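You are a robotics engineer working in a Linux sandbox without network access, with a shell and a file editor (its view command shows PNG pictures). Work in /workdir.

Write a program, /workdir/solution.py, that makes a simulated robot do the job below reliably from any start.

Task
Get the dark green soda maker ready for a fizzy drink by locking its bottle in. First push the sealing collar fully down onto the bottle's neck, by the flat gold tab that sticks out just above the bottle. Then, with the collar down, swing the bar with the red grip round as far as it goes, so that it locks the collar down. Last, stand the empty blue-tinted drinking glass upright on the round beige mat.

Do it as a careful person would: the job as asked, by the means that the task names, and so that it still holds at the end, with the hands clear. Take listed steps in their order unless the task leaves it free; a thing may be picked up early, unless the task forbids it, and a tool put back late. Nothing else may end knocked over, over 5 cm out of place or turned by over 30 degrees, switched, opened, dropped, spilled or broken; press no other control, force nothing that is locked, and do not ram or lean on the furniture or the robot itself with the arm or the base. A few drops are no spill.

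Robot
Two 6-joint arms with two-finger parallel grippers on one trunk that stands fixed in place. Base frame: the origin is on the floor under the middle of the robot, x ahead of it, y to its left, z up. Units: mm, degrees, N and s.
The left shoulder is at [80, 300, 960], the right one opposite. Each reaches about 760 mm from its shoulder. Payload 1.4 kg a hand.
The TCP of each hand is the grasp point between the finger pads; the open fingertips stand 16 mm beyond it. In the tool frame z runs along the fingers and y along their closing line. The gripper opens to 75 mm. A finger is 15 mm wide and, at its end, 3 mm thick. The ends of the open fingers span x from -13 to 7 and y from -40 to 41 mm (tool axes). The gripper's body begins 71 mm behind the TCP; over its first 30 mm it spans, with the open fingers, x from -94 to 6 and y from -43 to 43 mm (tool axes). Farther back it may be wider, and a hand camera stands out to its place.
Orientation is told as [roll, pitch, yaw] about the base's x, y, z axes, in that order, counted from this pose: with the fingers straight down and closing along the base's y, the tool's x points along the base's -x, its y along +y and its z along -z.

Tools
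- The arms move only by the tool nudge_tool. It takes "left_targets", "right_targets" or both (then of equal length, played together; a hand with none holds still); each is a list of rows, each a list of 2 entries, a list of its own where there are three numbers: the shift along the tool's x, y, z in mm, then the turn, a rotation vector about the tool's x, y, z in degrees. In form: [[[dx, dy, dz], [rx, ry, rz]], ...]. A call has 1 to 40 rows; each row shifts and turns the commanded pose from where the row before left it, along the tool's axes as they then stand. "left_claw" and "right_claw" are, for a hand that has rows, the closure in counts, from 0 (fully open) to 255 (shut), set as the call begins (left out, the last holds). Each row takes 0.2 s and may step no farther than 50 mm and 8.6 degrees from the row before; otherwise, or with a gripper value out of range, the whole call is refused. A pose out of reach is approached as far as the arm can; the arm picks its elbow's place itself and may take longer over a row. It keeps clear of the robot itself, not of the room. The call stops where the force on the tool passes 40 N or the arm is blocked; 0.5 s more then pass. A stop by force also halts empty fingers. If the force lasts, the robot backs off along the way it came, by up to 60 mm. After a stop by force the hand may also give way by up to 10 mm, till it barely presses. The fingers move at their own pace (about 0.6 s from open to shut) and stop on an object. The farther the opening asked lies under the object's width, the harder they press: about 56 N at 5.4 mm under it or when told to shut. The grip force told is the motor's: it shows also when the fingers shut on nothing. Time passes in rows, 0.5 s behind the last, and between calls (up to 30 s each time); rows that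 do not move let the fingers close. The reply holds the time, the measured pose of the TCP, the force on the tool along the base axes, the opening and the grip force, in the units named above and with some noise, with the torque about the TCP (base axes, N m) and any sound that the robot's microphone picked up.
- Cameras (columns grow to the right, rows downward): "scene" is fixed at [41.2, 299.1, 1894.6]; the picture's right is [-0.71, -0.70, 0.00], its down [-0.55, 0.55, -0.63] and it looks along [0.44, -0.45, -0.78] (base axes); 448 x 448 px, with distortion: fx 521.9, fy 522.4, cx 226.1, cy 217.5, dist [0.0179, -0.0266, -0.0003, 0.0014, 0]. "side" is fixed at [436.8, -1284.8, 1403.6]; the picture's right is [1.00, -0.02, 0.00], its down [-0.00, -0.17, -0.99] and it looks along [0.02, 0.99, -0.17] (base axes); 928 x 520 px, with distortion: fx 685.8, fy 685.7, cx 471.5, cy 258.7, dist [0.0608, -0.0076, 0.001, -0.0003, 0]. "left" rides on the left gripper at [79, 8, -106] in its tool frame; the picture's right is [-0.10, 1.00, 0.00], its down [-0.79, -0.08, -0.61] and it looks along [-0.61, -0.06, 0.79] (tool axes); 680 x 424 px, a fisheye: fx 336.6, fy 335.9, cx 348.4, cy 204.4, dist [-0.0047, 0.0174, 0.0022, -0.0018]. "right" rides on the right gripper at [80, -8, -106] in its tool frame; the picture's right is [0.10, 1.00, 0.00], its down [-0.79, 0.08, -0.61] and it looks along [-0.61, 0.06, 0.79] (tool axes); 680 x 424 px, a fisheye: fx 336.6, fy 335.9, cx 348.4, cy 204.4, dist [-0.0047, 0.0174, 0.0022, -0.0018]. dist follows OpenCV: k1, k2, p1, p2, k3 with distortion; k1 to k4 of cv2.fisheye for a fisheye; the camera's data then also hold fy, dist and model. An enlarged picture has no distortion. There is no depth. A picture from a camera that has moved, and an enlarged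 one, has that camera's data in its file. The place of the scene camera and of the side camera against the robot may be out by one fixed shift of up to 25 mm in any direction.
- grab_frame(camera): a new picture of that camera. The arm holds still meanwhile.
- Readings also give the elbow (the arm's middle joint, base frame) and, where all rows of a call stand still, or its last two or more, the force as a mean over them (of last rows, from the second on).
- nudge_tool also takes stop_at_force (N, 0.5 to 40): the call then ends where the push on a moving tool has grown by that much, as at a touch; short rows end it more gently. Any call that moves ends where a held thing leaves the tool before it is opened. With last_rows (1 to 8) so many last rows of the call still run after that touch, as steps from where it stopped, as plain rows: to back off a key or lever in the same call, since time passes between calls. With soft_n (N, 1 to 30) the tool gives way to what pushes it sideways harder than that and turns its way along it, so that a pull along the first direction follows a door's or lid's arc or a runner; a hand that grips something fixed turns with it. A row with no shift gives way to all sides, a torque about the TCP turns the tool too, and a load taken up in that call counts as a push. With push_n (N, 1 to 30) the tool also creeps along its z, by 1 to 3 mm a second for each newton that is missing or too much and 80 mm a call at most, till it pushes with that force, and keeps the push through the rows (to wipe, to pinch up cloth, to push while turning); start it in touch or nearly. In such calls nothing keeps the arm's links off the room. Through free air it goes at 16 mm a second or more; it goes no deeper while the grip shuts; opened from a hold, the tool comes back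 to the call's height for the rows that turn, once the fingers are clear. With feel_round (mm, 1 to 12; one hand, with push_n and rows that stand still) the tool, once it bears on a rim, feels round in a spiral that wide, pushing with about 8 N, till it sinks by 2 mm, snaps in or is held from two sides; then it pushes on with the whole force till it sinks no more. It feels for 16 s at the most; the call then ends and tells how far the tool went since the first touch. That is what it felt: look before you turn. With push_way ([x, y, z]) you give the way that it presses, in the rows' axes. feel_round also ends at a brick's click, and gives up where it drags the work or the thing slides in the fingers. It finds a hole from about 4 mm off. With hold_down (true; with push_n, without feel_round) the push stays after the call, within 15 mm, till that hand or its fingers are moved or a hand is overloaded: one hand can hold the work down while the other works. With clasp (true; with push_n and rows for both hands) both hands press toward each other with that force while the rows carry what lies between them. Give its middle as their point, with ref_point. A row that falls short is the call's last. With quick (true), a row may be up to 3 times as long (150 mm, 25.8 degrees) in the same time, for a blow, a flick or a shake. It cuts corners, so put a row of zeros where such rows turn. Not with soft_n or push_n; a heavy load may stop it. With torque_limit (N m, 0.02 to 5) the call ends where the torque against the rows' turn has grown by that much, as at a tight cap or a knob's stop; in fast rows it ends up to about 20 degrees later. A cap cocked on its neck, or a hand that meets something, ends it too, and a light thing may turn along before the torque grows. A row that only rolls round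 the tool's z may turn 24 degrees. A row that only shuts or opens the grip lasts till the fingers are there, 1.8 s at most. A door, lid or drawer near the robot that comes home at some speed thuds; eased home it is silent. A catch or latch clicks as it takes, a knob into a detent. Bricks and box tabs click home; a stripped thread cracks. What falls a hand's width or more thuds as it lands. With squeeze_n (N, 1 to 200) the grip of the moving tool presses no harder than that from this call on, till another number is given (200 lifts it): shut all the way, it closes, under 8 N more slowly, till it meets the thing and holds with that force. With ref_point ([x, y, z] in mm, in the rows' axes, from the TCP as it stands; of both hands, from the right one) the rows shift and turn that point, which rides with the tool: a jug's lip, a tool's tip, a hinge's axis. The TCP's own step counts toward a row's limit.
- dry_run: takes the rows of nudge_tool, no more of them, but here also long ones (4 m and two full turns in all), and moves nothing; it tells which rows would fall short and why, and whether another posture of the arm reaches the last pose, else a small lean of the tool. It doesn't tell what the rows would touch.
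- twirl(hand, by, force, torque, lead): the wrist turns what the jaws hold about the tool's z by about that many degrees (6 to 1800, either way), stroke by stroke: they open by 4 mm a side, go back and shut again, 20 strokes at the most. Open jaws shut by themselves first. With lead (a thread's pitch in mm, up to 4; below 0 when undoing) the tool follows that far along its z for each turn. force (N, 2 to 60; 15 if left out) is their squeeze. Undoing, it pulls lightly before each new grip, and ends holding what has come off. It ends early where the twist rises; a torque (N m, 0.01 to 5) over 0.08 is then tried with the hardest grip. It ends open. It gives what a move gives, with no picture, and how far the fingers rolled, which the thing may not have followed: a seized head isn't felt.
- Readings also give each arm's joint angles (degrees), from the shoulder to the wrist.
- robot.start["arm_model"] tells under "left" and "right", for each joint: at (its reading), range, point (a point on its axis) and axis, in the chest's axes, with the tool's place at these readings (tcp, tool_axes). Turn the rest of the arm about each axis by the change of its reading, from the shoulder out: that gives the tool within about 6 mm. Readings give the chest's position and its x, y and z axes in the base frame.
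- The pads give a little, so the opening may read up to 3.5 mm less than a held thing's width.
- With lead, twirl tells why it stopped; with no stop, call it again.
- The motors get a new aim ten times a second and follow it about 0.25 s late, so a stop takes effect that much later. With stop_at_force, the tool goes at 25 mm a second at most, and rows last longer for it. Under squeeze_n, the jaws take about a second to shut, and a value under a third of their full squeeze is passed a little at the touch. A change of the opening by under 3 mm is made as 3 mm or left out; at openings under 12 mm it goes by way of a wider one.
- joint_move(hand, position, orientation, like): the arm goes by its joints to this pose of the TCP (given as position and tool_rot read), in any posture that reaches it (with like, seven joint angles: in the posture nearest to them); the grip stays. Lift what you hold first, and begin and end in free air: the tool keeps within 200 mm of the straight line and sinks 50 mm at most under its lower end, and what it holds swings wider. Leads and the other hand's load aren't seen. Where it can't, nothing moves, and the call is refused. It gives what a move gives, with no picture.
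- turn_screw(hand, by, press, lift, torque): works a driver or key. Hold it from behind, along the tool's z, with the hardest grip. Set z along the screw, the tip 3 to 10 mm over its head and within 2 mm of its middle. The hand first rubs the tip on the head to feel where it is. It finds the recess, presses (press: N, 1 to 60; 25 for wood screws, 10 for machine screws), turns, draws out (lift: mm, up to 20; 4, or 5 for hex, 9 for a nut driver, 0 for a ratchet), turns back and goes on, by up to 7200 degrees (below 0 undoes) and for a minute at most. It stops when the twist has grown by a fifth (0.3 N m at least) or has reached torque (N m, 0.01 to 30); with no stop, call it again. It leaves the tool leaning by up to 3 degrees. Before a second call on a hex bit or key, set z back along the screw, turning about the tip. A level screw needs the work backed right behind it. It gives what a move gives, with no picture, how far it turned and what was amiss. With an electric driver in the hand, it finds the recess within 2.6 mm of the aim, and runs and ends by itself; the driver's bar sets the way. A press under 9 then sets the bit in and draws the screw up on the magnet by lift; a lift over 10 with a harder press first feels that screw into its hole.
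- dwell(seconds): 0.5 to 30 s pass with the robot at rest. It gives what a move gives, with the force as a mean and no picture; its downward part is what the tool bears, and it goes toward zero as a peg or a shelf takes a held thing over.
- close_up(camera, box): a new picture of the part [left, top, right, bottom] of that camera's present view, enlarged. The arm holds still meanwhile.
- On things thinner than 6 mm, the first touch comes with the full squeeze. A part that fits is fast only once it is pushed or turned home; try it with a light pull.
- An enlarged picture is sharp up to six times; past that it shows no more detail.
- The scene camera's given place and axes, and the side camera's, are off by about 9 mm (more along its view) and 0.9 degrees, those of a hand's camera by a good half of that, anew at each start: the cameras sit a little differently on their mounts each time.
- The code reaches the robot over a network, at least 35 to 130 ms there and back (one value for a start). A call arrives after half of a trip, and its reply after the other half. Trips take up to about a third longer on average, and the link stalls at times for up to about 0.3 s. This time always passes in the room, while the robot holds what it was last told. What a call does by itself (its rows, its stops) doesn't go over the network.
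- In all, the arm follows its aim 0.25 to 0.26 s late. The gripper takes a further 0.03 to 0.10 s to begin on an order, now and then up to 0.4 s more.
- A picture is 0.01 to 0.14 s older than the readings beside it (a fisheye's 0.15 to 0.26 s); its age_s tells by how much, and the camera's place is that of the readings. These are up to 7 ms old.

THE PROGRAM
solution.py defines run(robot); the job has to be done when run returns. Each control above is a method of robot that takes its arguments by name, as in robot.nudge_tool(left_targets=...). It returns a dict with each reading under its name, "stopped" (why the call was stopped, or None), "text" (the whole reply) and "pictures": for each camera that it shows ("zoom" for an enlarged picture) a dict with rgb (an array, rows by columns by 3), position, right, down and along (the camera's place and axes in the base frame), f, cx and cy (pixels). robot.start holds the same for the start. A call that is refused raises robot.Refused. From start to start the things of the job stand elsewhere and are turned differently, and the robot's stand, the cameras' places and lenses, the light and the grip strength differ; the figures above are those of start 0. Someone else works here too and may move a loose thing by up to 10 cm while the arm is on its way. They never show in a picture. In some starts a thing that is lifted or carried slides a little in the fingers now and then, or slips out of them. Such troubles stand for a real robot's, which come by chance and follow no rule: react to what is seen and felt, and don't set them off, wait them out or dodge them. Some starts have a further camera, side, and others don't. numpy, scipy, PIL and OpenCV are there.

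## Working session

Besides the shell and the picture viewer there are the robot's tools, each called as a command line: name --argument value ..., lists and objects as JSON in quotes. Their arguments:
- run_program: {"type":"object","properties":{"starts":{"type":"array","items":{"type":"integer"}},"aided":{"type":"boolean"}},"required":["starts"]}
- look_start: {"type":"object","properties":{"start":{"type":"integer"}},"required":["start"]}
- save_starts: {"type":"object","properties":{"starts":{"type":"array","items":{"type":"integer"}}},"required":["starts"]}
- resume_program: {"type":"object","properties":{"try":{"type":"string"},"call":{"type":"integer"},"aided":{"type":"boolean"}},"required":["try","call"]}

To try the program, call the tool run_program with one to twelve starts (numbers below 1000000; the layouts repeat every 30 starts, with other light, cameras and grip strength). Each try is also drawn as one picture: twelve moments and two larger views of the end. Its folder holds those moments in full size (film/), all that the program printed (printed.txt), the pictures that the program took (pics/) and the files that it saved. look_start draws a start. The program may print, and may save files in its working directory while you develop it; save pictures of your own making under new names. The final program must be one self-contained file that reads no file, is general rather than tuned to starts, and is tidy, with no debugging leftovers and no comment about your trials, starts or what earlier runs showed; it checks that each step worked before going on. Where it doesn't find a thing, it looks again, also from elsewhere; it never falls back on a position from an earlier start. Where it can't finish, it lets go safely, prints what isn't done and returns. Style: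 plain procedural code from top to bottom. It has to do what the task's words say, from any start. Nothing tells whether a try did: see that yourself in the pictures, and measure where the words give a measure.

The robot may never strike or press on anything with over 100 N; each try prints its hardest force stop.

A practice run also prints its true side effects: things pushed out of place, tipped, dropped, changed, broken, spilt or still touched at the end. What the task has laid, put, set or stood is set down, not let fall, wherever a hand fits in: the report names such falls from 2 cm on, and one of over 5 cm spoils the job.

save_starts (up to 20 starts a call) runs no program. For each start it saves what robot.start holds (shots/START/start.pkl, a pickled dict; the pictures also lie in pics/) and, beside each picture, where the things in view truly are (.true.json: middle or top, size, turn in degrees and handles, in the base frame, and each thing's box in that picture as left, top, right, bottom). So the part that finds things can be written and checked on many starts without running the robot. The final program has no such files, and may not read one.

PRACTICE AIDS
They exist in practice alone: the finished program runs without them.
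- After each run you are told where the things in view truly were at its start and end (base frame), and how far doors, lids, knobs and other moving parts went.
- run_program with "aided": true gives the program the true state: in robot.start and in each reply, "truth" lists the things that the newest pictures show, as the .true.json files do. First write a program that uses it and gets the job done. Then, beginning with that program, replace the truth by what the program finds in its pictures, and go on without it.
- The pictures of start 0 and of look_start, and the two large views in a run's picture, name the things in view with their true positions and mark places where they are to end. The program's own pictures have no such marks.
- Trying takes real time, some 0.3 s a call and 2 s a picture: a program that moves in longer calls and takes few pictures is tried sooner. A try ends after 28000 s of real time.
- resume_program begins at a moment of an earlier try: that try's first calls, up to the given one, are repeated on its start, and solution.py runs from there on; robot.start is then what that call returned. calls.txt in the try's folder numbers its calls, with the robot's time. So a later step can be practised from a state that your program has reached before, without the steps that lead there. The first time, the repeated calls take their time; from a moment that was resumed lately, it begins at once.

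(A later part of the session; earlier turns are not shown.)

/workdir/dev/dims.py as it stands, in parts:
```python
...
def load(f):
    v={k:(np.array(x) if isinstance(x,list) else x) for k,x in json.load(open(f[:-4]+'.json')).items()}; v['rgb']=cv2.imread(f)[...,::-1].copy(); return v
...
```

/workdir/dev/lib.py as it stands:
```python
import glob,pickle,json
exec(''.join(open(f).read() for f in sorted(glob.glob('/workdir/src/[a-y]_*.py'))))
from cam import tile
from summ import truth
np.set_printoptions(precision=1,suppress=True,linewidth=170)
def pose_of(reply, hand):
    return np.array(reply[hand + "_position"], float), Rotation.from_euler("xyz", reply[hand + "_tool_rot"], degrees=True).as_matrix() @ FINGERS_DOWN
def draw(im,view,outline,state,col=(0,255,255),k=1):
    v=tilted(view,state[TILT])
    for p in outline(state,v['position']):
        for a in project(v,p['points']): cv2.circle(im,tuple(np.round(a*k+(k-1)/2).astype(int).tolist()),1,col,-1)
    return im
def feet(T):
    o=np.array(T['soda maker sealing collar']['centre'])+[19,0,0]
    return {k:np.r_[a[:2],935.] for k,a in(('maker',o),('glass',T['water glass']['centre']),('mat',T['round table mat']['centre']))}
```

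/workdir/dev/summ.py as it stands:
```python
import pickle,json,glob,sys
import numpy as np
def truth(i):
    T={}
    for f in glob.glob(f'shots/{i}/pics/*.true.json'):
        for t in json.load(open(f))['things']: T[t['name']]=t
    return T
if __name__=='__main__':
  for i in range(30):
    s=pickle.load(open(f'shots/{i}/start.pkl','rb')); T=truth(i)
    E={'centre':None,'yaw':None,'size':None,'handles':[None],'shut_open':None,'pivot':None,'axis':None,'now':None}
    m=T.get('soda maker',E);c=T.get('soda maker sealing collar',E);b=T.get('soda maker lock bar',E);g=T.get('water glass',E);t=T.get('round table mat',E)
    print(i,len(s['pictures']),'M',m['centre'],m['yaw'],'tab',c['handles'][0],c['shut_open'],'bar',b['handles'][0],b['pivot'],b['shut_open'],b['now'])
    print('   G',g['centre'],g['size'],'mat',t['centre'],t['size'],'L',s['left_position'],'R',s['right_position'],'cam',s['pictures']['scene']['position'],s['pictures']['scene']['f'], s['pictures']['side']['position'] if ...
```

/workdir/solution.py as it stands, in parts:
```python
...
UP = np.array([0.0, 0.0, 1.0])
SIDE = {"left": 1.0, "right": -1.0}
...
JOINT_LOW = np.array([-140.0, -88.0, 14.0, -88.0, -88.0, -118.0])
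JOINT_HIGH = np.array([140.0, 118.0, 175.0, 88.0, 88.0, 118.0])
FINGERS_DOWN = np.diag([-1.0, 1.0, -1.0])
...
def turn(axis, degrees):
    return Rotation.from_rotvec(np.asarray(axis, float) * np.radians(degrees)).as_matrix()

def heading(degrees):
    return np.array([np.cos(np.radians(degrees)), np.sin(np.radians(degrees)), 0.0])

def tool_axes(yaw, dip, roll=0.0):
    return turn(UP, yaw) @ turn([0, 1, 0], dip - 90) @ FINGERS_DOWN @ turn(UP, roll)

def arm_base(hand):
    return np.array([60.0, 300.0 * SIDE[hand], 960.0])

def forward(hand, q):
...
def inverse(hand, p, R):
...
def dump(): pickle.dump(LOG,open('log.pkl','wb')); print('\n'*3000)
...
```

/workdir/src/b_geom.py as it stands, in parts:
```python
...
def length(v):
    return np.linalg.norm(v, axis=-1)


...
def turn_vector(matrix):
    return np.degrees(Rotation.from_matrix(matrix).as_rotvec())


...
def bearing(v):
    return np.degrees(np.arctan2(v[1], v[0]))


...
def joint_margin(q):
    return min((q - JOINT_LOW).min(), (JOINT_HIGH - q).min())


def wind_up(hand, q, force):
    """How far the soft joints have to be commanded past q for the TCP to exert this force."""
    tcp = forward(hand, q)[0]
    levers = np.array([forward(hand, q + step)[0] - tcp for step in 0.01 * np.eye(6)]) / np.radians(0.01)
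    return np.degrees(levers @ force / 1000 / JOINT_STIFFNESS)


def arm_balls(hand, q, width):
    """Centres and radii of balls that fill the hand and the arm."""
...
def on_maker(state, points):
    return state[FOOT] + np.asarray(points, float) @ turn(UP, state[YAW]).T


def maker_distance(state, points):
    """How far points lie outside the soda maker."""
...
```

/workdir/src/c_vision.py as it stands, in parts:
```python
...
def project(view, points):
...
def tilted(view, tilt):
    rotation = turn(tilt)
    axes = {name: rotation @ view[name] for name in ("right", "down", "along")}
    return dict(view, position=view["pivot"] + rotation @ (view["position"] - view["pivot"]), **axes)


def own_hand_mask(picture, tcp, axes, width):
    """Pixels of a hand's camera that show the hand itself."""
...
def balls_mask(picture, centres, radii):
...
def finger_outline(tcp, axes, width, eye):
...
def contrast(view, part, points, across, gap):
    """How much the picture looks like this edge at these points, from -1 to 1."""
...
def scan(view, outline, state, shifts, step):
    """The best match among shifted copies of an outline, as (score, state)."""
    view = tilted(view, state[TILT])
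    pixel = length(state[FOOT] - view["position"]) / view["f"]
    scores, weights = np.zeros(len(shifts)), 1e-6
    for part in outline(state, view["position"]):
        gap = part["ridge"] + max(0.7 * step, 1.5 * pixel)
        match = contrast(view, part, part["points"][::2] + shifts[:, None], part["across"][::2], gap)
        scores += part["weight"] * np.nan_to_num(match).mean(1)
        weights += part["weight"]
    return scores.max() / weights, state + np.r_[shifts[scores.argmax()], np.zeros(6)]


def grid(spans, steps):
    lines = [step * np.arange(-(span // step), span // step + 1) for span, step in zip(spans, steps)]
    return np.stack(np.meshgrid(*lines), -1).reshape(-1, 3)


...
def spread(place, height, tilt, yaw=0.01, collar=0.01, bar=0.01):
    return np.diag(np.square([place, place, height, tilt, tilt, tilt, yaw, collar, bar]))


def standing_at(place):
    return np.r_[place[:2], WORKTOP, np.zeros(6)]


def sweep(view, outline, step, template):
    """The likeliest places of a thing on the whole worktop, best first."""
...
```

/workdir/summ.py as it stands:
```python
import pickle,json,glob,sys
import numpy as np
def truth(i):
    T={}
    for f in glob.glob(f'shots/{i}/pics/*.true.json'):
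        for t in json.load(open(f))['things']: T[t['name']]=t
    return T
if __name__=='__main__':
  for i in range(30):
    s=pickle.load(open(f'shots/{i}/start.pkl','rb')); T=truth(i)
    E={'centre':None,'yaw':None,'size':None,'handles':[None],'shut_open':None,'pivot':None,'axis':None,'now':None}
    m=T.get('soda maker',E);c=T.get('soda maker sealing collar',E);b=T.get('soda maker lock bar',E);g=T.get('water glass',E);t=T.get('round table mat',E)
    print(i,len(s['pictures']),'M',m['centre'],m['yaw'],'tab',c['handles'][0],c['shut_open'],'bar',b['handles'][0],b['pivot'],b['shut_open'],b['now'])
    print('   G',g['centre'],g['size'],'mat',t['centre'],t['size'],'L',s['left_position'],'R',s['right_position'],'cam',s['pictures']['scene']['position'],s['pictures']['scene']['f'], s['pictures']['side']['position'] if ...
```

```bash
cd /workdir; python3 - <<'E'
s=open('src/c_vision.py').read()
s=s.replace('''        match = contrast(view, part, part["points"][::2] + shifts[:, None], part["across"][::2], gap)
        scores += part["weight"] * np.nan_to_num(match).mean(1)
''','''        for first in range(0, len(shifts), 10000):
            batch = slice(first, first + 10000)
            match = contrast(view, part, part["points"][::2] + shifts[batch, None], part["across"][::2], gap)
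            scores[batch] += part["weight"] * np.nan_to_num(match).mean(1)
''')
s+='''THINGS = {"soda maker": (maker_outline, 8.0), "glass": (glass_outline, 3.0), "mat": (mat_outline, 5.0)}


def convincing(thing, found):
    """Whether enough of the thing's outline was matched to believe it."""
    shown, matched = found["shown"], found["matched"]
    if thing == "glass":
        return found["quality"] > 0.55 and matched["rim"] > max(0.35, 0.6 * shown["rim"])
    return found["quality"] > (0.8 if thing == "mat" else 0.55)


def locate(view, thing, belief, span):
    """The thing within span of where it is believed to be, or None."""
    outline, step = THINGS[thing]
    mean = belief["state"]
    step = min(step, span / 3)
    facing = turn(UP, bearing(mean[FOOT] - view["position"]))
    shifts = grid((span, span, min(span, 36)), (2 * step, step, step)) @ facing.T
    start = scan(view, outline, mean, shifts, step)[1]
    reach = 1.5 * step * view["f"] / length(mean[FOOT] - view["position"])
    found = fit(view, outline, start, mean, belief["covariance"], reach)
    return found if convincing(thing, found) else None


'''
open('src/c_vision.py','w').write(s)
E
cat > src/d_move.py <<'E'
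# ---------------------------------------------------------------- moving the arms

def pose(job, hand):
    rotation = Rotation.from_euler("xyz", job["reply"][hand + "_tool_rot"], degrees=True).as_matrix()
    return np.array(job["reply"][hand + "_position"], float), rotation @ FINGERS_DOWN


def joints(job, hand):
    return inverse(hand, *pose(job, hand))


def opening(job, hand):
    return job["reply"][hand + "_grip_width"]


def other(hand):
    return "right" if hand == "left" else "left"


def play(job, hand, path, pace=30.0, rest=1, **options):
    """Command the arm through these joint angles, pace mm a row. False if the call was stopped."""
    arm, rows = job[hand], []
    for goal in path:
        start = arm["command"]
        (here, axes, _), (there, goal_axes, _) = forward(hand, start), forward(hand, goal)
        swing = max(length(turn_vector(axes.T @ goal_axes)), np.abs(goal - start).max())
        count = int(max(length(there - here) / pace, swing / 5)) + 1
        for q in np.linspace(start, goal, count + 1)[1:]:
            there, next_axes, _ = forward(hand, q)
            rows.append([((there - here) @ axes).tolist(), turn_vector(axes.T @ next_axes).tolist()])
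            here, axes = there, next_axes
        arm["command"] = goal
    rows += [[[0.0] * 3, [0.0] * 3]] * rest
    for first in range(0, len(rows), 40):
        job["reply"] = reply = job["robot"].nudge_tool(**{hand + "_targets": rows[first:first + 40]}, **options)
        if reply["stopped"] or "out of reach" in reply["text"]:
            arm.update(command=joints(job, hand), anchored=False)
            return False
    return True


def grip(job, hand, width, squeeze=200):
    claw = int(np.clip(round(255 * (1 - width / 75)), 0, 255))
    play(job, hand, [], rest=3 if width else 6, squeeze_n=squeeze, **{hand + "_claw": claw})


def anchor(job, hand):
    """Rows count from the commanded pose, so make that pose a known one."""
    if not job[hand]["anchored"]:
        q = np.clip(joints(job, hand), JOINT_LOW + 2, JOINT_HIGH - 2)
        tcp, axes, _ = forward(hand, q)
        angles = Rotation.from_matrix(axes @ FINGERS_DOWN).as_euler("xyz", degrees=True)
        try:
            job["reply"] = job["robot"].joint_move(hand=hand, position=tcp.tolist(), orientation=angles.tolist())
            job[hand].update(command=q, anchored=not job["reply"]["stopped"])
        except job["robot"].Refused:
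            job[hand]["command"] = joints(job, hand)


def settle(job, hand, goal, tolerance):
    """Friction leaves each joint a little short; add what is missing to the command."""
    for _ in range(3):
        miss = (forward(hand, goal)[0] - pose(job, hand)[0]) @ pose(job, hand)[1]
        if length(miss * [0.5, 1, 0.5]) < tolerance:
            break
        command = job[hand]["command"] + np.clip(goal - joints(job, hand), -1.5, 1.5)
        if not play(job, hand, [np.clip(command, JOINT_LOW + 1, JOINT_HIGH - 1)]):
            return False
    return True


def line(hand, start, tcp, axes):
    """Joint angles along the straight way of the tool from start to a pose."""
    here, here_axes, _ = forward(hand, start)
    swing = turn_vector(here_axes.T @ axes)
    shares = np.linspace(0, 1, int(max(length(tcp - here) / 20, length(swing) / 5)) + 2)[1:]
    return [inverse(hand, here + share * (tcp - here), here_axes @ turn(swing, share)) for share in shares]


def slide(job, hand, tcp, axes, pace=15.0, tolerance=None, load=0.0):
    """Move the tool straight to a pose, bearing load newtons. False if the move was stopped."""
    path = line(hand, joints(job, hand), tcp, axes)
    commands = [np.clip(q + wind_up(hand, q, load * UP), JOINT_LOW + 1, JOINT_HIGH - 1) for q in path]
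    return play(job, hand, commands, pace) and (tolerance is None or settle(job, hand, path[-1], tolerance))


def clearance(job, hand, q, mind_glass=True):
    """The least gap from the arm to the worktop, the soda maker, the other arm and the glass."""
    centres, radii = arm_balls(hand, q, 75)
    others, other_radii = arm_balls(other(hand), joints(job, other(hand)), 75)
    gaps = [centres[:, 2] - WORKTOP + np.where(centres[:, 0] < 270, 500, 0),
            (length(centres[:, None] - others) - other_radii).min(1)]
    if job["soda maker"] is not None:
        gaps.append(maker_distance(job["soda maker"], centres))
    if mind_glass and job["glass"] is not None:
        offset = centres - job["glass"][FOOT]
        gaps.append(np.maximum(length(offset[:, :2]) - GLASS_RADIUS, offset[:, 2] - GLASS_HEIGHT))
    return (np.min(gaps, 0) - radii).min()


def drawn_in(hand, azimuth):
    """The posture with the hand close to its shoulder, above everything loose."""
    return inverse(hand, arm_base(hand) + 230 * heading(azimuth) + 180 * UP, tool_axes(azimuth, 48))


def travel(job, hand, goal, tolerance=None):
    """Bring the empty hand to a posture through free air, drawing it in on the way where that is needed."""
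    anchor(job, hand)
    start = joints(job, hand)
    needed = min(35, clearance(job, hand, start) - 3, clearance(job, hand, goal) - 3)
    first, last = drawn_in(hand, start[0]), drawn_in(hand, goal[0])
    routes, best = ([goal], [first, goal], [last, goal], [first, last, goal]), None
    for route in routes:
        gap = min(clearance(job, hand, q) for a, b in zip([start] + route, route) for q in np.linspace(a, b, 14))
        if best is None or gap > best[0]:
            best = (gap, route)
        if gap >= needed:
            break
    if best[0] < min(needed, 0):
        raise RuntimeError(f"the {hand} arm has no free way")
    if not play(job, hand, best[1]):
        raise RuntimeError(f"the {hand} arm was stopped on its way")
    if tolerance:
        settle(job, hand, goal, tolerance)


def draw_in(job, hand):
    travel(job, hand, drawn_in(hand, 10 * SIDE[hand]))


E
cat > src/e_look.py <<'E'
# ---------------------------------------------------------------- looking

def calibrate_mount(job, hand, picture):
    """Tell from the open fingers in the picture how the hand's camera truly sits."""
    tcp, axes = pose(job, hand)
    view = make_view(picture, picture["position"])

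    def outline(state, eye):
        return finger_outline(state[FOOT], axes, opening(job, hand), eye)

    mean = np.r_[tcp, np.zeros(6)]
    start = scan(view, outline, mean, grid((15, 15, 15), (1.5, 1.5, 1.5)), 1.5)[1]
    found = fit(view, outline, start, mean, spread(5, 5, 0.3), 5)
    if found["quality"] > max(job[hand]["mount quality"], 0.45):
        job[hand].update({"mount quality": found["quality"], "mount shift": (tcp - found["state"][FOOT]) @ axes,
                          "mount tilt": found["state"][TILT] @ axes})


def hand_view(job, hand):
    picture = job["robot"].grab_frame(camera=hand)["pictures"][hand]
    if job[hand]["mount quality"] < 0.7 and opening(job, hand) > 74:
        calibrate_mount(job, hand, picture)
    tcp, axes = pose(job, hand)
    position = picture["position"] + axes @ job[hand]["mount shift"]
    picture = tilted(dict(picture, position=position, pivot=position), axes @ job[hand]["mount tilt"])
    return make_view(picture, tcp, own_hand_mask(picture, tcp, axes, opening(job, hand)))


def fixed_view(job, camera, around=None, radius=0.0):
    """A picture of a fixed camera, or an enlarged part round a point, with the arms masked out."""
    if around is None:
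        picture = job["robot"].grab_frame(camera=camera)["pictures"][camera]
    else:
        whole = job["robot"].start["pictures"][camera]
        point, size = around - job["camera shift"].get(camera, ZERO), np.array(whole["rgb"].shape[1::-1])
        half = min(radius * whole["f"] / length(point - whole["position"]), size.min() / 2)
        middle = np.clip(project(whole, point), half, size - half)
        box = [int(value) for value in np.r_[middle - half, middle + half]]
        picture = job["robot"].close_up(camera=camera, box=box)["pictures"]["zoom"]
    picture = dict(picture, position=picture["position"] + job["camera shift"].get(camera, ZERO))
    arms = [balls_mask(picture, *arm_balls(hand, joints(job, hand), opening(job, hand))) for hand in SIDE]
    return make_view(picture, picture["position"], np.any(arms, 0))


def first_belief(job, hand, state, doubt, **more):
    """What a hand's camera may expect of a thing that it has not looked at yet."""
    state = state.copy()
    state[TILT] = pose(job, hand)[1] @ job[hand]["tilt"]
    return {"state": state, "covariance": spread(doubt, 7, 3, **more)}


def sight(job, hand, thing, belief, spans, view=None):
    """Look for a thing with a hand's camera, in ever wider spans round the believed place."""
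    view = view or hand_view(job, hand)
    for span in spans:
        drift = spread(2.5 if span == spans[0] else span / 2, 2.5, 0.8)
        found = locate(view, thing, dict(belief, covariance=belief["covariance"] + drift), span)
        if found:
            job[hand]["tilt"] = found["state"][TILT] @ pose(job, hand)[1]
            return found
    return None


def search_view(view, thing, template, tilt_doubt):
    """The thing anywhere on the worktop in one picture, or None."""
    outline, step = THINGS[thing]
    for state in sweep(view, outline, step, template):
        found = fit(view, outline, state, state, spread(20, 3 + 2 * tilt_doubt, tilt_doubt, yaw=15), 5)
        if convincing(thing, found):
            return np.r_[found["state"][:2], WORKTOP, ZERO, found["state"][YAW:]]
    return None


def search_fixed(job, thing):
    """Look for a thing with the fixed cameras: first where it last stood, then everywhere."""
    for camera in job["camera shift"]:
        outline, step = THINGS[thing]
        places = [] if job[thing] is None else [job[thing]]
        for attempt in range(2):
            for state in places:
                view = fixed_view(job, camera, state[FOOT] + 40 * UP, 150)
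                found = locate(view, thing, {"state": state, "covariance": spread(40, 2, 0.05)}, 25)
                if found:
                    return standing_at(found["state"])
            places = sweep(fixed_view(job, camera), outline, step, np.zeros(9))[:2] if attempt == 0 else []
    return None


def search_by_hand(job, thing, hands):
    """Look over the worktop with the hands' cameras, from several postures."""
    for inward in (15, -10, 40):
        for hand in hands:
            travel(job, hand, drawn_in(hand, -inward * SIDE[hand]) + [0, 0, -8, 18, 0, 0])
            view = hand_view(job, hand)
            axes = pose(job, hand)[1]
            for pitch in (0, 2, -2, 4, -4):
                template = np.r_[ZERO, axes @ (job[hand]["tilt"] + pitch * Y), ZERO]
                state = search_view(view, thing, template, 2.0)
                if state is not None:
                    return state
            draw_in(job, hand)
    return None


def find(job, thing, hands=("left", "right")):
    state = search_fixed(job, thing)
    if state is None:
        state = search_by_hand(job, thing, hands)
    if state is None:
        raise RuntimeError(f"the {thing} was not found")
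    job[thing] = state
    return state[FOOT]


def find_maker(job):
    """Find the soda maker, and note where each fixed camera believes it to be."""
    for camera in ("scene", "side"):
        if camera in job["robot"].start["pictures"]:
            view = fixed_view(job, camera)
            for yaw in (0, 20, -20, 40, -40):
                state = search_view(view, "soda maker", np.r_[ZERO, ZERO, yaw, 0, 0], 0.1)
                if state is not None:
                    if job["soda maker"] is None:
                        job["soda maker"] = state
                    job["camera shift"][camera] = job["soda maker"][FOOT] - state[FOOT]
                    break
    if job["soda maker"] is None:
        job["soda maker"] = search_by_hand(job, "soda maker", SIDE)
    if job["soda maker"] is None:
        raise RuntimeError("the soda maker was not found")
    job["camera shift"].setdefault("scene", ZERO)


E
cat > src/f_maker.py <<'E'
# ---------------------------------------------------------------- the soda maker

def nearer_hand(point):
    return min(SIDE, key=lambda hand: length(point - arm_base(hand)))


def grip_point(state, angle):
    return on_maker(state, BAR_PIVOT + BAR_LENGTH * heading(BAR_REST - angle) + GRIP_HEIGHT * UP)


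def reaching_axes(hand, point, dip, yaw=None):
    """Tool axes that point from the shoulder to a place, dipping as steeply as the arm allows up to dip."""
    yaw = bearing(point - arm_base(hand)) if yaw is None else yaw
    for dip in np.arange(dip, -1, -2.0):
        if joint_margin(inverse(hand, point, tool_axes(yaw, dip))) > 18:
            break
    return tool_axes(yaw, dip)


def sight_maker(job, hand, belief, spans):
    """Measure the maker with its collar and bar, wherever in their travel those two stand."""
    view = hand_view(job, hand)
    loose = belief["covariance"] + spread(0, 0, 0, 0.3, 3, 8)
    found = sight(job, hand, "soda maker", dict(belief, covariance=loose), spans, view)
    if found is None:
        return None
    state = found["state"].copy()
    for index, values in ((BAR, np.linspace(0, BAR_SWING, 17)), (COLLAR, np.linspace(0, COLLAR_TRAVEL, 5))):
        trials = [np.where(np.arange(9) == index, value, state) for value in values]
        state = max(trials, key=lambda trial: scan(view, maker_outline, trial, ZERO[None], 3)[0])
    return fit(view, maker_outline, state, state, found["covariance"] + spread(1, 1, 0.3, 0.3, 3, 8), 6)


def view_maker(job, hand, belief=None):
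    """Stand the open hand before the maker and measure it; from other places too if that fails."""
    for back, aside, up in ((110, 0, 25), (150, -30, 0), (150, 30, 40)) if belief is None else (
            (55, 0, 30), (110, 0, 25), (150, -30, 0)):
        state = job["soda maker"] if belief is None else belief["state"]
        spot = on_maker(state, TAB_SPOT + aside * Y)
        tcp = spot - back * heading(bearing(spot - arm_base(hand))) + up * UP
        travel(job, hand, inverse(hand, tcp, reaching_axes(hand, tcp, 16 if back < 100 else 26)))
        if opening(job, hand) < 70:
            grip(job, hand, 75)
        if belief is None:
            found = sight_maker(job, hand, first_belief(job, hand, state, 25, yaw=1.0), (56, 120))
        else:
            found = sight_maker(job, hand, belief, (12, 56, 120))
        if found:
            return found
    raise RuntimeError("the soda maker could not be made out from close by")


def note_maker(job, found):
    """Take over the hand's measure of the maker, and bring the fixed cameras into line with it."""
    state = np.r_[found["state"][:2], WORKTOP, ZERO, found["state"][YAW:]]
    for camera, shift in job["camera shift"].items():
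        job["camera shift"][camera] = shift + state[FOOT] - job["soda maker"][FOOT]
    job["soda maker"] = state


def press_tab(job, hand, state, most):
    """Set the shut fingertips on the tab and press harder and harder till the collar clicks home."""
    spot = on_maker(state, TAB_SPOT - state[COLLAR] * UP)
    axes = reaching_axes(hand, spot + 30 * UP, 16)
    touch = spot - axes @ FINGERTIP
    grip(job, hand, 0)
    slide(job, hand, touch + 14 * UP, axes, tolerance=2.5)
    slide(job, hand, touch - 3 * UP, axes, pace=6)
    q = inverse(hand, touch - 6 * UP, axes)
    clicked = False
    for force in np.arange(6, most + 1, 3.0):
        command = np.clip(q + wind_up(hand, q, -force * UP), JOINT_LOW + 1, JOINT_HIGH - 1)
        if not play(job, hand, [command], pace=20) or clicked or length(pose(job, hand)[0] - touch) > 45:
            break
        clicked = "click" in job["reply"].get("heard", "")
    play(job, hand, [q], pace=35)
    slide(job, hand, touch + 20 * UP, axes)


def push_collar_down(job):
    hand = nearer_hand(on_maker(job["soda maker"], TAB_SPOT) - 20 * Y)
    found = view_maker(job, hand)
    note_maker(job, found)
    found = view_maker(job, hand, found)
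    note_maker(job, found)
    for most in (27, 36, 36):
        press_tab(job, hand, found["state"], most)
        found = view_maker(job, hand, found)
        if found["state"][COLLAR] > 0.7 * COLLAR_TRAVEL:
            note_maker(job, found)
            return hand, found
    raise RuntimeError("the collar does not stay down")


def swing_grip(job, hand, belief, most):
    """Pinch the red grip and lead it along its arc, pushing harder where it holds back, up to its stop."""
    state = belief["state"]
    middle = grip_point(state, BAR_SWING / 2)
    yaw = np.clip(bearing(middle - arm_base(hand)), state[YAW] - 15, state[YAW] + 35)
    axes = reaching_axes(hand, grip_point(state, 0) + 10 * UP, 14, yaw)
    hold = 3 * UP - 4 * axes[:, 2]
    travel(job, hand, inverse(hand, grip_point(state, state[BAR]) + hold - 45 * axes[:, 2], axes))
    belief = sight_maker(job, hand, belief, (12, 56)) or belief
    state = belief["state"]
    grip(job, hand, 36)
    slide(job, hand, grip_point(state, state[BAR]) + hold - 28 * axes[:, 2], axes, tolerance=1.5)
    slide(job, hand, grip_point(state, state[BAR]) + hold, axes, pace=8, tolerance=2)
    grip(job, hand, 0, squeeze=20)
    if 7 < opening(job, hand) < 20:
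        pivot, angle, force = on_maker(state, BAR_PIVOT), state[BAR], 2.0
        for _ in range(24):
            goal = min(angle + 7, BAR_SWING + 2)
            q = inverse(hand, grip_point(state, goal) + hold, axes)
            push = force * heading(state[YAW] + BAR_REST - goal - 90)
            if not play(job, hand, [np.clip(q + wind_up(hand, q, push), JOINT_LOW + 1, JOINT_HIGH - 1)], pace=12):
                break
            reached = (state[YAW] + BAR_REST - bearing(pose(job, hand)[0] - hold - pivot) + 180) % 360 - 180
            if reached < angle + 3:
                if force >= most:
                    break
                force += 3
            angle = reached
        play(job, hand, [inverse(hand, grip_point(state, min(angle, BAR_SWING + 2)) + hold, axes)], pace=25)
    grip(job, hand, 36)
    slide(job, hand, pose(job, hand)[0] - 45 * axes[:, 2] + 5 * UP, axes, pace=10)
    return belief


def lock_bar(job, hand, found):
    nearer = nearer_hand(grip_point(job["soda maker"], BAR_SWING / 2))
    if nearer != hand and length(grip_point(job["soda maker"], 0) - arm_base(hand)) > 660:
        draw_in(job, hand)
        hand = nearer
        found = view_maker(job, hand, view_maker(job, hand))
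    for most in (14, 23, 29):
        found = view_maker(job, hand, swing_grip(job, hand, found, most))
        job["soda maker"][BAR] = found["state"][BAR]
        if found["state"][BAR] > BAR_SWING - 2:
            draw_in(job, hand)
            return
    raise RuntimeError("the bar does not go round to its stop")


E
cat > src/g_glass.py <<'E'
E
cat > src/h_run.py <<'E'
# ---------------------------------------------------------------- the job

def run(robot):
    job = {"robot": robot, "reply": robot.start, "camera shift": {}, "soda maker": None, "glass": None, "mat": None}
    for hand in SIDE:
        job[hand] = {"command": joints(job, hand), "anchored": False, "tilt": ZERO,
                     "mount quality": 0.0, "mount shift": ZERO, "mount tilt": ZERO}
        calibrate_mount(job, hand, robot.start["pictures"][hand])
    for hand in SIDE:
        anchor(job, hand)
        play(job, hand, [drawn_in(hand, job[hand]["command"][0]), drawn_in(hand, 10 * SIDE[hand])])
    find_maker(job)
    hand, found = push_collar_down(job)
    lock_bar(job, hand, found)
    print(find(job, "glass"), find(job, "mat"))
E
cat > src/z_debug.py <<'E'


# ---- development wrapper
import pickle as _pk, sys as _sys, traceback as _tb
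np.set_printoptions(precision=1, suppress=True, linewidth=200)
_LOG = []; _OUT = []; _JOB = {}
def _p(*a): _OUT.append(' '.join(str(x) for x in a))
def _tr(job):
    T = {t['name']: t for t in job['reply'].get('truth', [])}
    g = T.get('water glass'); o = ''
    if 'soda maker sealing collar' in T and not _JOB.get('g'): o += ' col %s' % T['soda maker sealing collar']['now']
    if 'soda maker lock bar' in T and not _JOB.get('g'): o += ' bar %s' % T['soda maker lock bar']['now']
    if g and _JOB.get('g'): o += ' G %s t%s z%s' % (np.array(g['centre'][:2]), g['tilt'], g['foot_top_z'][0])
    return o
def _who():
    return '/'.join(f.name for f in _tb.extract_stack()[:-2] if f.name in globals() and not f.name.startswith('_') and f.name != 'run')[-34:]
_play = play
def _play2(job, hand, path, *a, **k):
    r = _play(job, hand, path, *a, **k); o = job['reply']; _JOB['g'] = job['glass'] is not None
    extra = [l for l in o['text'].split('\n') if not l.startswith(('left_', 'right_', 'time_s', 'chest')) and 'joints allow' not in l]
    _p(' mv', o['time_s'], _who(), hand[0], pose(job, hand)[0], 'dq', job[hand]['command'] - joints(job, hand), 'F', np.round(o[hand + '_contact_force']).astype(int), 'w', opening(job, hand), _tr(job), extra or '')
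    return r
play = _play2
_mv = make_view
def _mv2(picture, pivot, hidden=None):
    v = _mv(picture, pivot, hidden); v['id'] = len(_LOG); _LOG.append(dict(pic=picture, pivot=pivot, hidden=hidden, fits=[])); return v
make_view = _mv2
_fit = fit
def _fit2(view, outline, state, mean, cov, reach=8.0):
    r = _fit(view, outline, state, mean, cov, reach)
    _LOG[view['id']]['fits'].append(dict(outline=outline.__name__, start=state, mean=mean, cov=cov, reach=reach, res=r, who=_who()))
    _p('FIT', view['id'], _who(), outline.__name__[:5], r['state'] if outline.__name__ != 'outline' else (r['state'] - mean)[:6], 'q %.2f' % r['quality'], ' '.join('%s %d/%d' % (k, 100 * r['matched'][k], 100 * r['shown'][k]) for k in r['shown']))
    return r
fit = _fit2
_run = run
def run(robot):
    try: _run(robot)
    except Exception: _p(_tb.format_exc()); print(_tb.format_exc()[-500:])
    finally:
        _pk.dump(_LOG, open('log.pkl', 'wb')); open('log.txt', 'w').write('\n'.join(_OUT) + '\n')
E
cat > build.sh <<'E'
#!/bin/sh
cd /workdir
if [ "$1" = final ]; then cat src/[a-y]_*.py > solution.py; else cat src/[a-z]_*.py > solution.py; fi
python3 -m py_compile solution.py && wc -l solution.py
E
chmod +x build.sh; ./build.sh
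cat > dev/t5.py <<'E'
from lib import *
Q=[]
for i in range(30):
    s=pickle.load(open(f'shots/{i}/start.pkl','rb')); job={'reply':s}
    for h in SIDE:
        job[h]={"mount quality": 0.0, "mount shift": ZERO}; calibrate_mount(job,h,s['pictures'][h]); Q.append(np.r_[job[h]['mount quality']*100,job[h]['mount shift']])
Q=np.array(Q); print(np.sort(Q[:,0]).round(),Q.mean(0),Q.std(0))
E
python3 dev/t5.py
```

```text
893 solution.py
[ 0. 54. 56. 57. 68. 70. 74. 74. 75. 75. 76. 76. 80. 85. 86. 86. 86. 86. 87. 87. 87. 87. 87. 87. 87. 87. 88. 88. 89. 89. 89. 90. 92. 93. 93. 93. 93. 93. 93. 94. 94. 95.
 95. 95. 95. 95. 96. 96. 96. 96. 96. 96. 96. 96. 98. 98. 98. 98. 98. 99.] [86.1 -0.4  0.6  1.4] [15.4  4.9  3.   5.6]
```

run_program --starts '[3]' --aided true

```text
start 3: the program ran to its end; ended at 113 s after 83 calls; force stops 0; side effects: soda maker was pushed out of place; soda maker lock was not taken as far as it goes; picture: runs/009_start3/film.png
truly, at the start (base frame, mm): soda maker sealing collar middle [611.0, 0.0, 1187.0], slid to 0.3 (shut 0.0, open 8.0); soda maker lock bar middle [624.0, -59.0, 1194.0], turned to 0.0 degrees (shut 0.0, open 40.0); water glass middle [726.0, 151.0, 988.0], turned 8.0 degrees; round table mat middle [513.0, -230.0, 937.0], turned 28.0 degrees; back ring minus button middle [473.0, 327.0, 941.0], slid to -0.0 (shut 0.0, open 2.0); back ring plus button middle [473.0, 267.0, 941.0], slid to -0.0 (shut 0.0, open 2.0); back ring switch middle [472.0, 235.0, 944.0], turned to -8.0 degrees (shut -8.0, open 8.0); front ring plus button middle [473.0, 417.0, 941.0], slid to -0.0 (shut 0.0, open 2.0); front ring minus button middle [473.0, 477.0, 941.0], slid to -0.0 (shut 0.0, open 2.0); front ring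 switch middle [472.0, 509.0, 944.0], turned to -8.0 degrees (shut -8.0, open 8.0); cutlery drawer middle [533.0, 340.0, 756.0], slid to 0.0 (shut 0.0, open 377.0); soda bottle middle [630.0, 0.0, 1062.0], turned -90.0 degrees
truly, at the end (base frame, mm): soda maker sealing collar middle [580.0, 145.0, 1179.0], slid to 8.0 (shut 0.0, open 8.0); soda maker lock bar middle [533.0, 107.0, 1194.0], turned to -0.0 degrees (shut 0.0, open 40.0); water glass middle [726.0, 151.0, 988.0], turned 8.0 degrees; round table mat middle [513.0, -230.0, 937.0], turned 28.0 degrees; soda maker middle [608.0, 90.0, 1092.0], turned -153.0 degrees; soda maker gas button middle [593.0, 119.0, 1253.0], slid to -0.0 (shut 0.0, open 2.0); soda bottle middle [589.0, 128.0, 1062.0], turned -153.0 degrees; back ring minus button middle [473.0, 327.0, 941.0], slid to -0.0 (shut 0.0, open 2.0); back ring plus button middle [473.0, 267.0, 941.0], slid to -0.0 (shut 0.0, open 2.0); front ring plus button middle [473.0, 417.0, 941.0], slid to -0.0 (shut 0.0, open 2.0); back ring switch middle [472.0, 235.0, 944.0], turned to -8.0 degrees (shut -8.0, open 8.0); front ring minus button middle [473.0, 477.0, 941.0], slid to -0.0 (shut 0.0, open 2.0); front ring switch middle [472.0, 509.0, 944.0], turned to -8.0 degrees (shut -8.0, open 8.0); coffee capsule lid middle [709.0, -350.0, 1161.0], turned to -0.0 degrees (shut 0.0, open 92.0)
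truly, parts that move: soda maker sealing collar slides from 0 (shut) to 8 (open) mm: 0.3 at the start, 0.3 to 8 on the way, 8 at the end; soda maker lock bar turns from 0 (shut) to 40 (open) degrees: 0 at the start, 0 to 0.4 on the way, -0 at the end; back ring minus button slides from 0 (shut) to 2 (open) mm: -0 at the start, -0 to -0 on the way, -0 at the end; back ring plus button slides from 0 (shut) to 2 (open) mm: -0 at the start, -0 to -0 on the way, -0 at the end; back ring switch turns from -8 (shut) to 8 (open) degrees: -8 at the start, -8 to -8 on the way, -8 at the end; front ring plus button slides from 0 (shut) to 2 (open) mm: -0 at the start, -0 to -0 on the way, -0 at the end; front ring minus button slides from 0 (shut) to 2 (open) mm: -0 at the start, -0 to -0 on the way, -0 at the end; front ring switch turns from -8 (shut) to 8 (open) degrees: -8 at the start, -8 to -8 on the way, -8 at the end
ent call last):
  File "solution.py", line 890, in run
    try: _run(robot)
         ~~~~^^^^^^^
  File "solution.py", line 852, in run
    lock_bar(job, hand, found)
    ~~~~~~~~^^^^^^^^^^^^^^^^^^
  File "solution.py", line 831, in lock_bar
    found = view_maker(job, hand, swing_grip(job, hand, found, most))
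  File "solution.py", line 745, in view_maker
    raise RuntimeError("the soda maker could not be made out from close by")
RuntimeError: the soda maker could not be made out from close by
```

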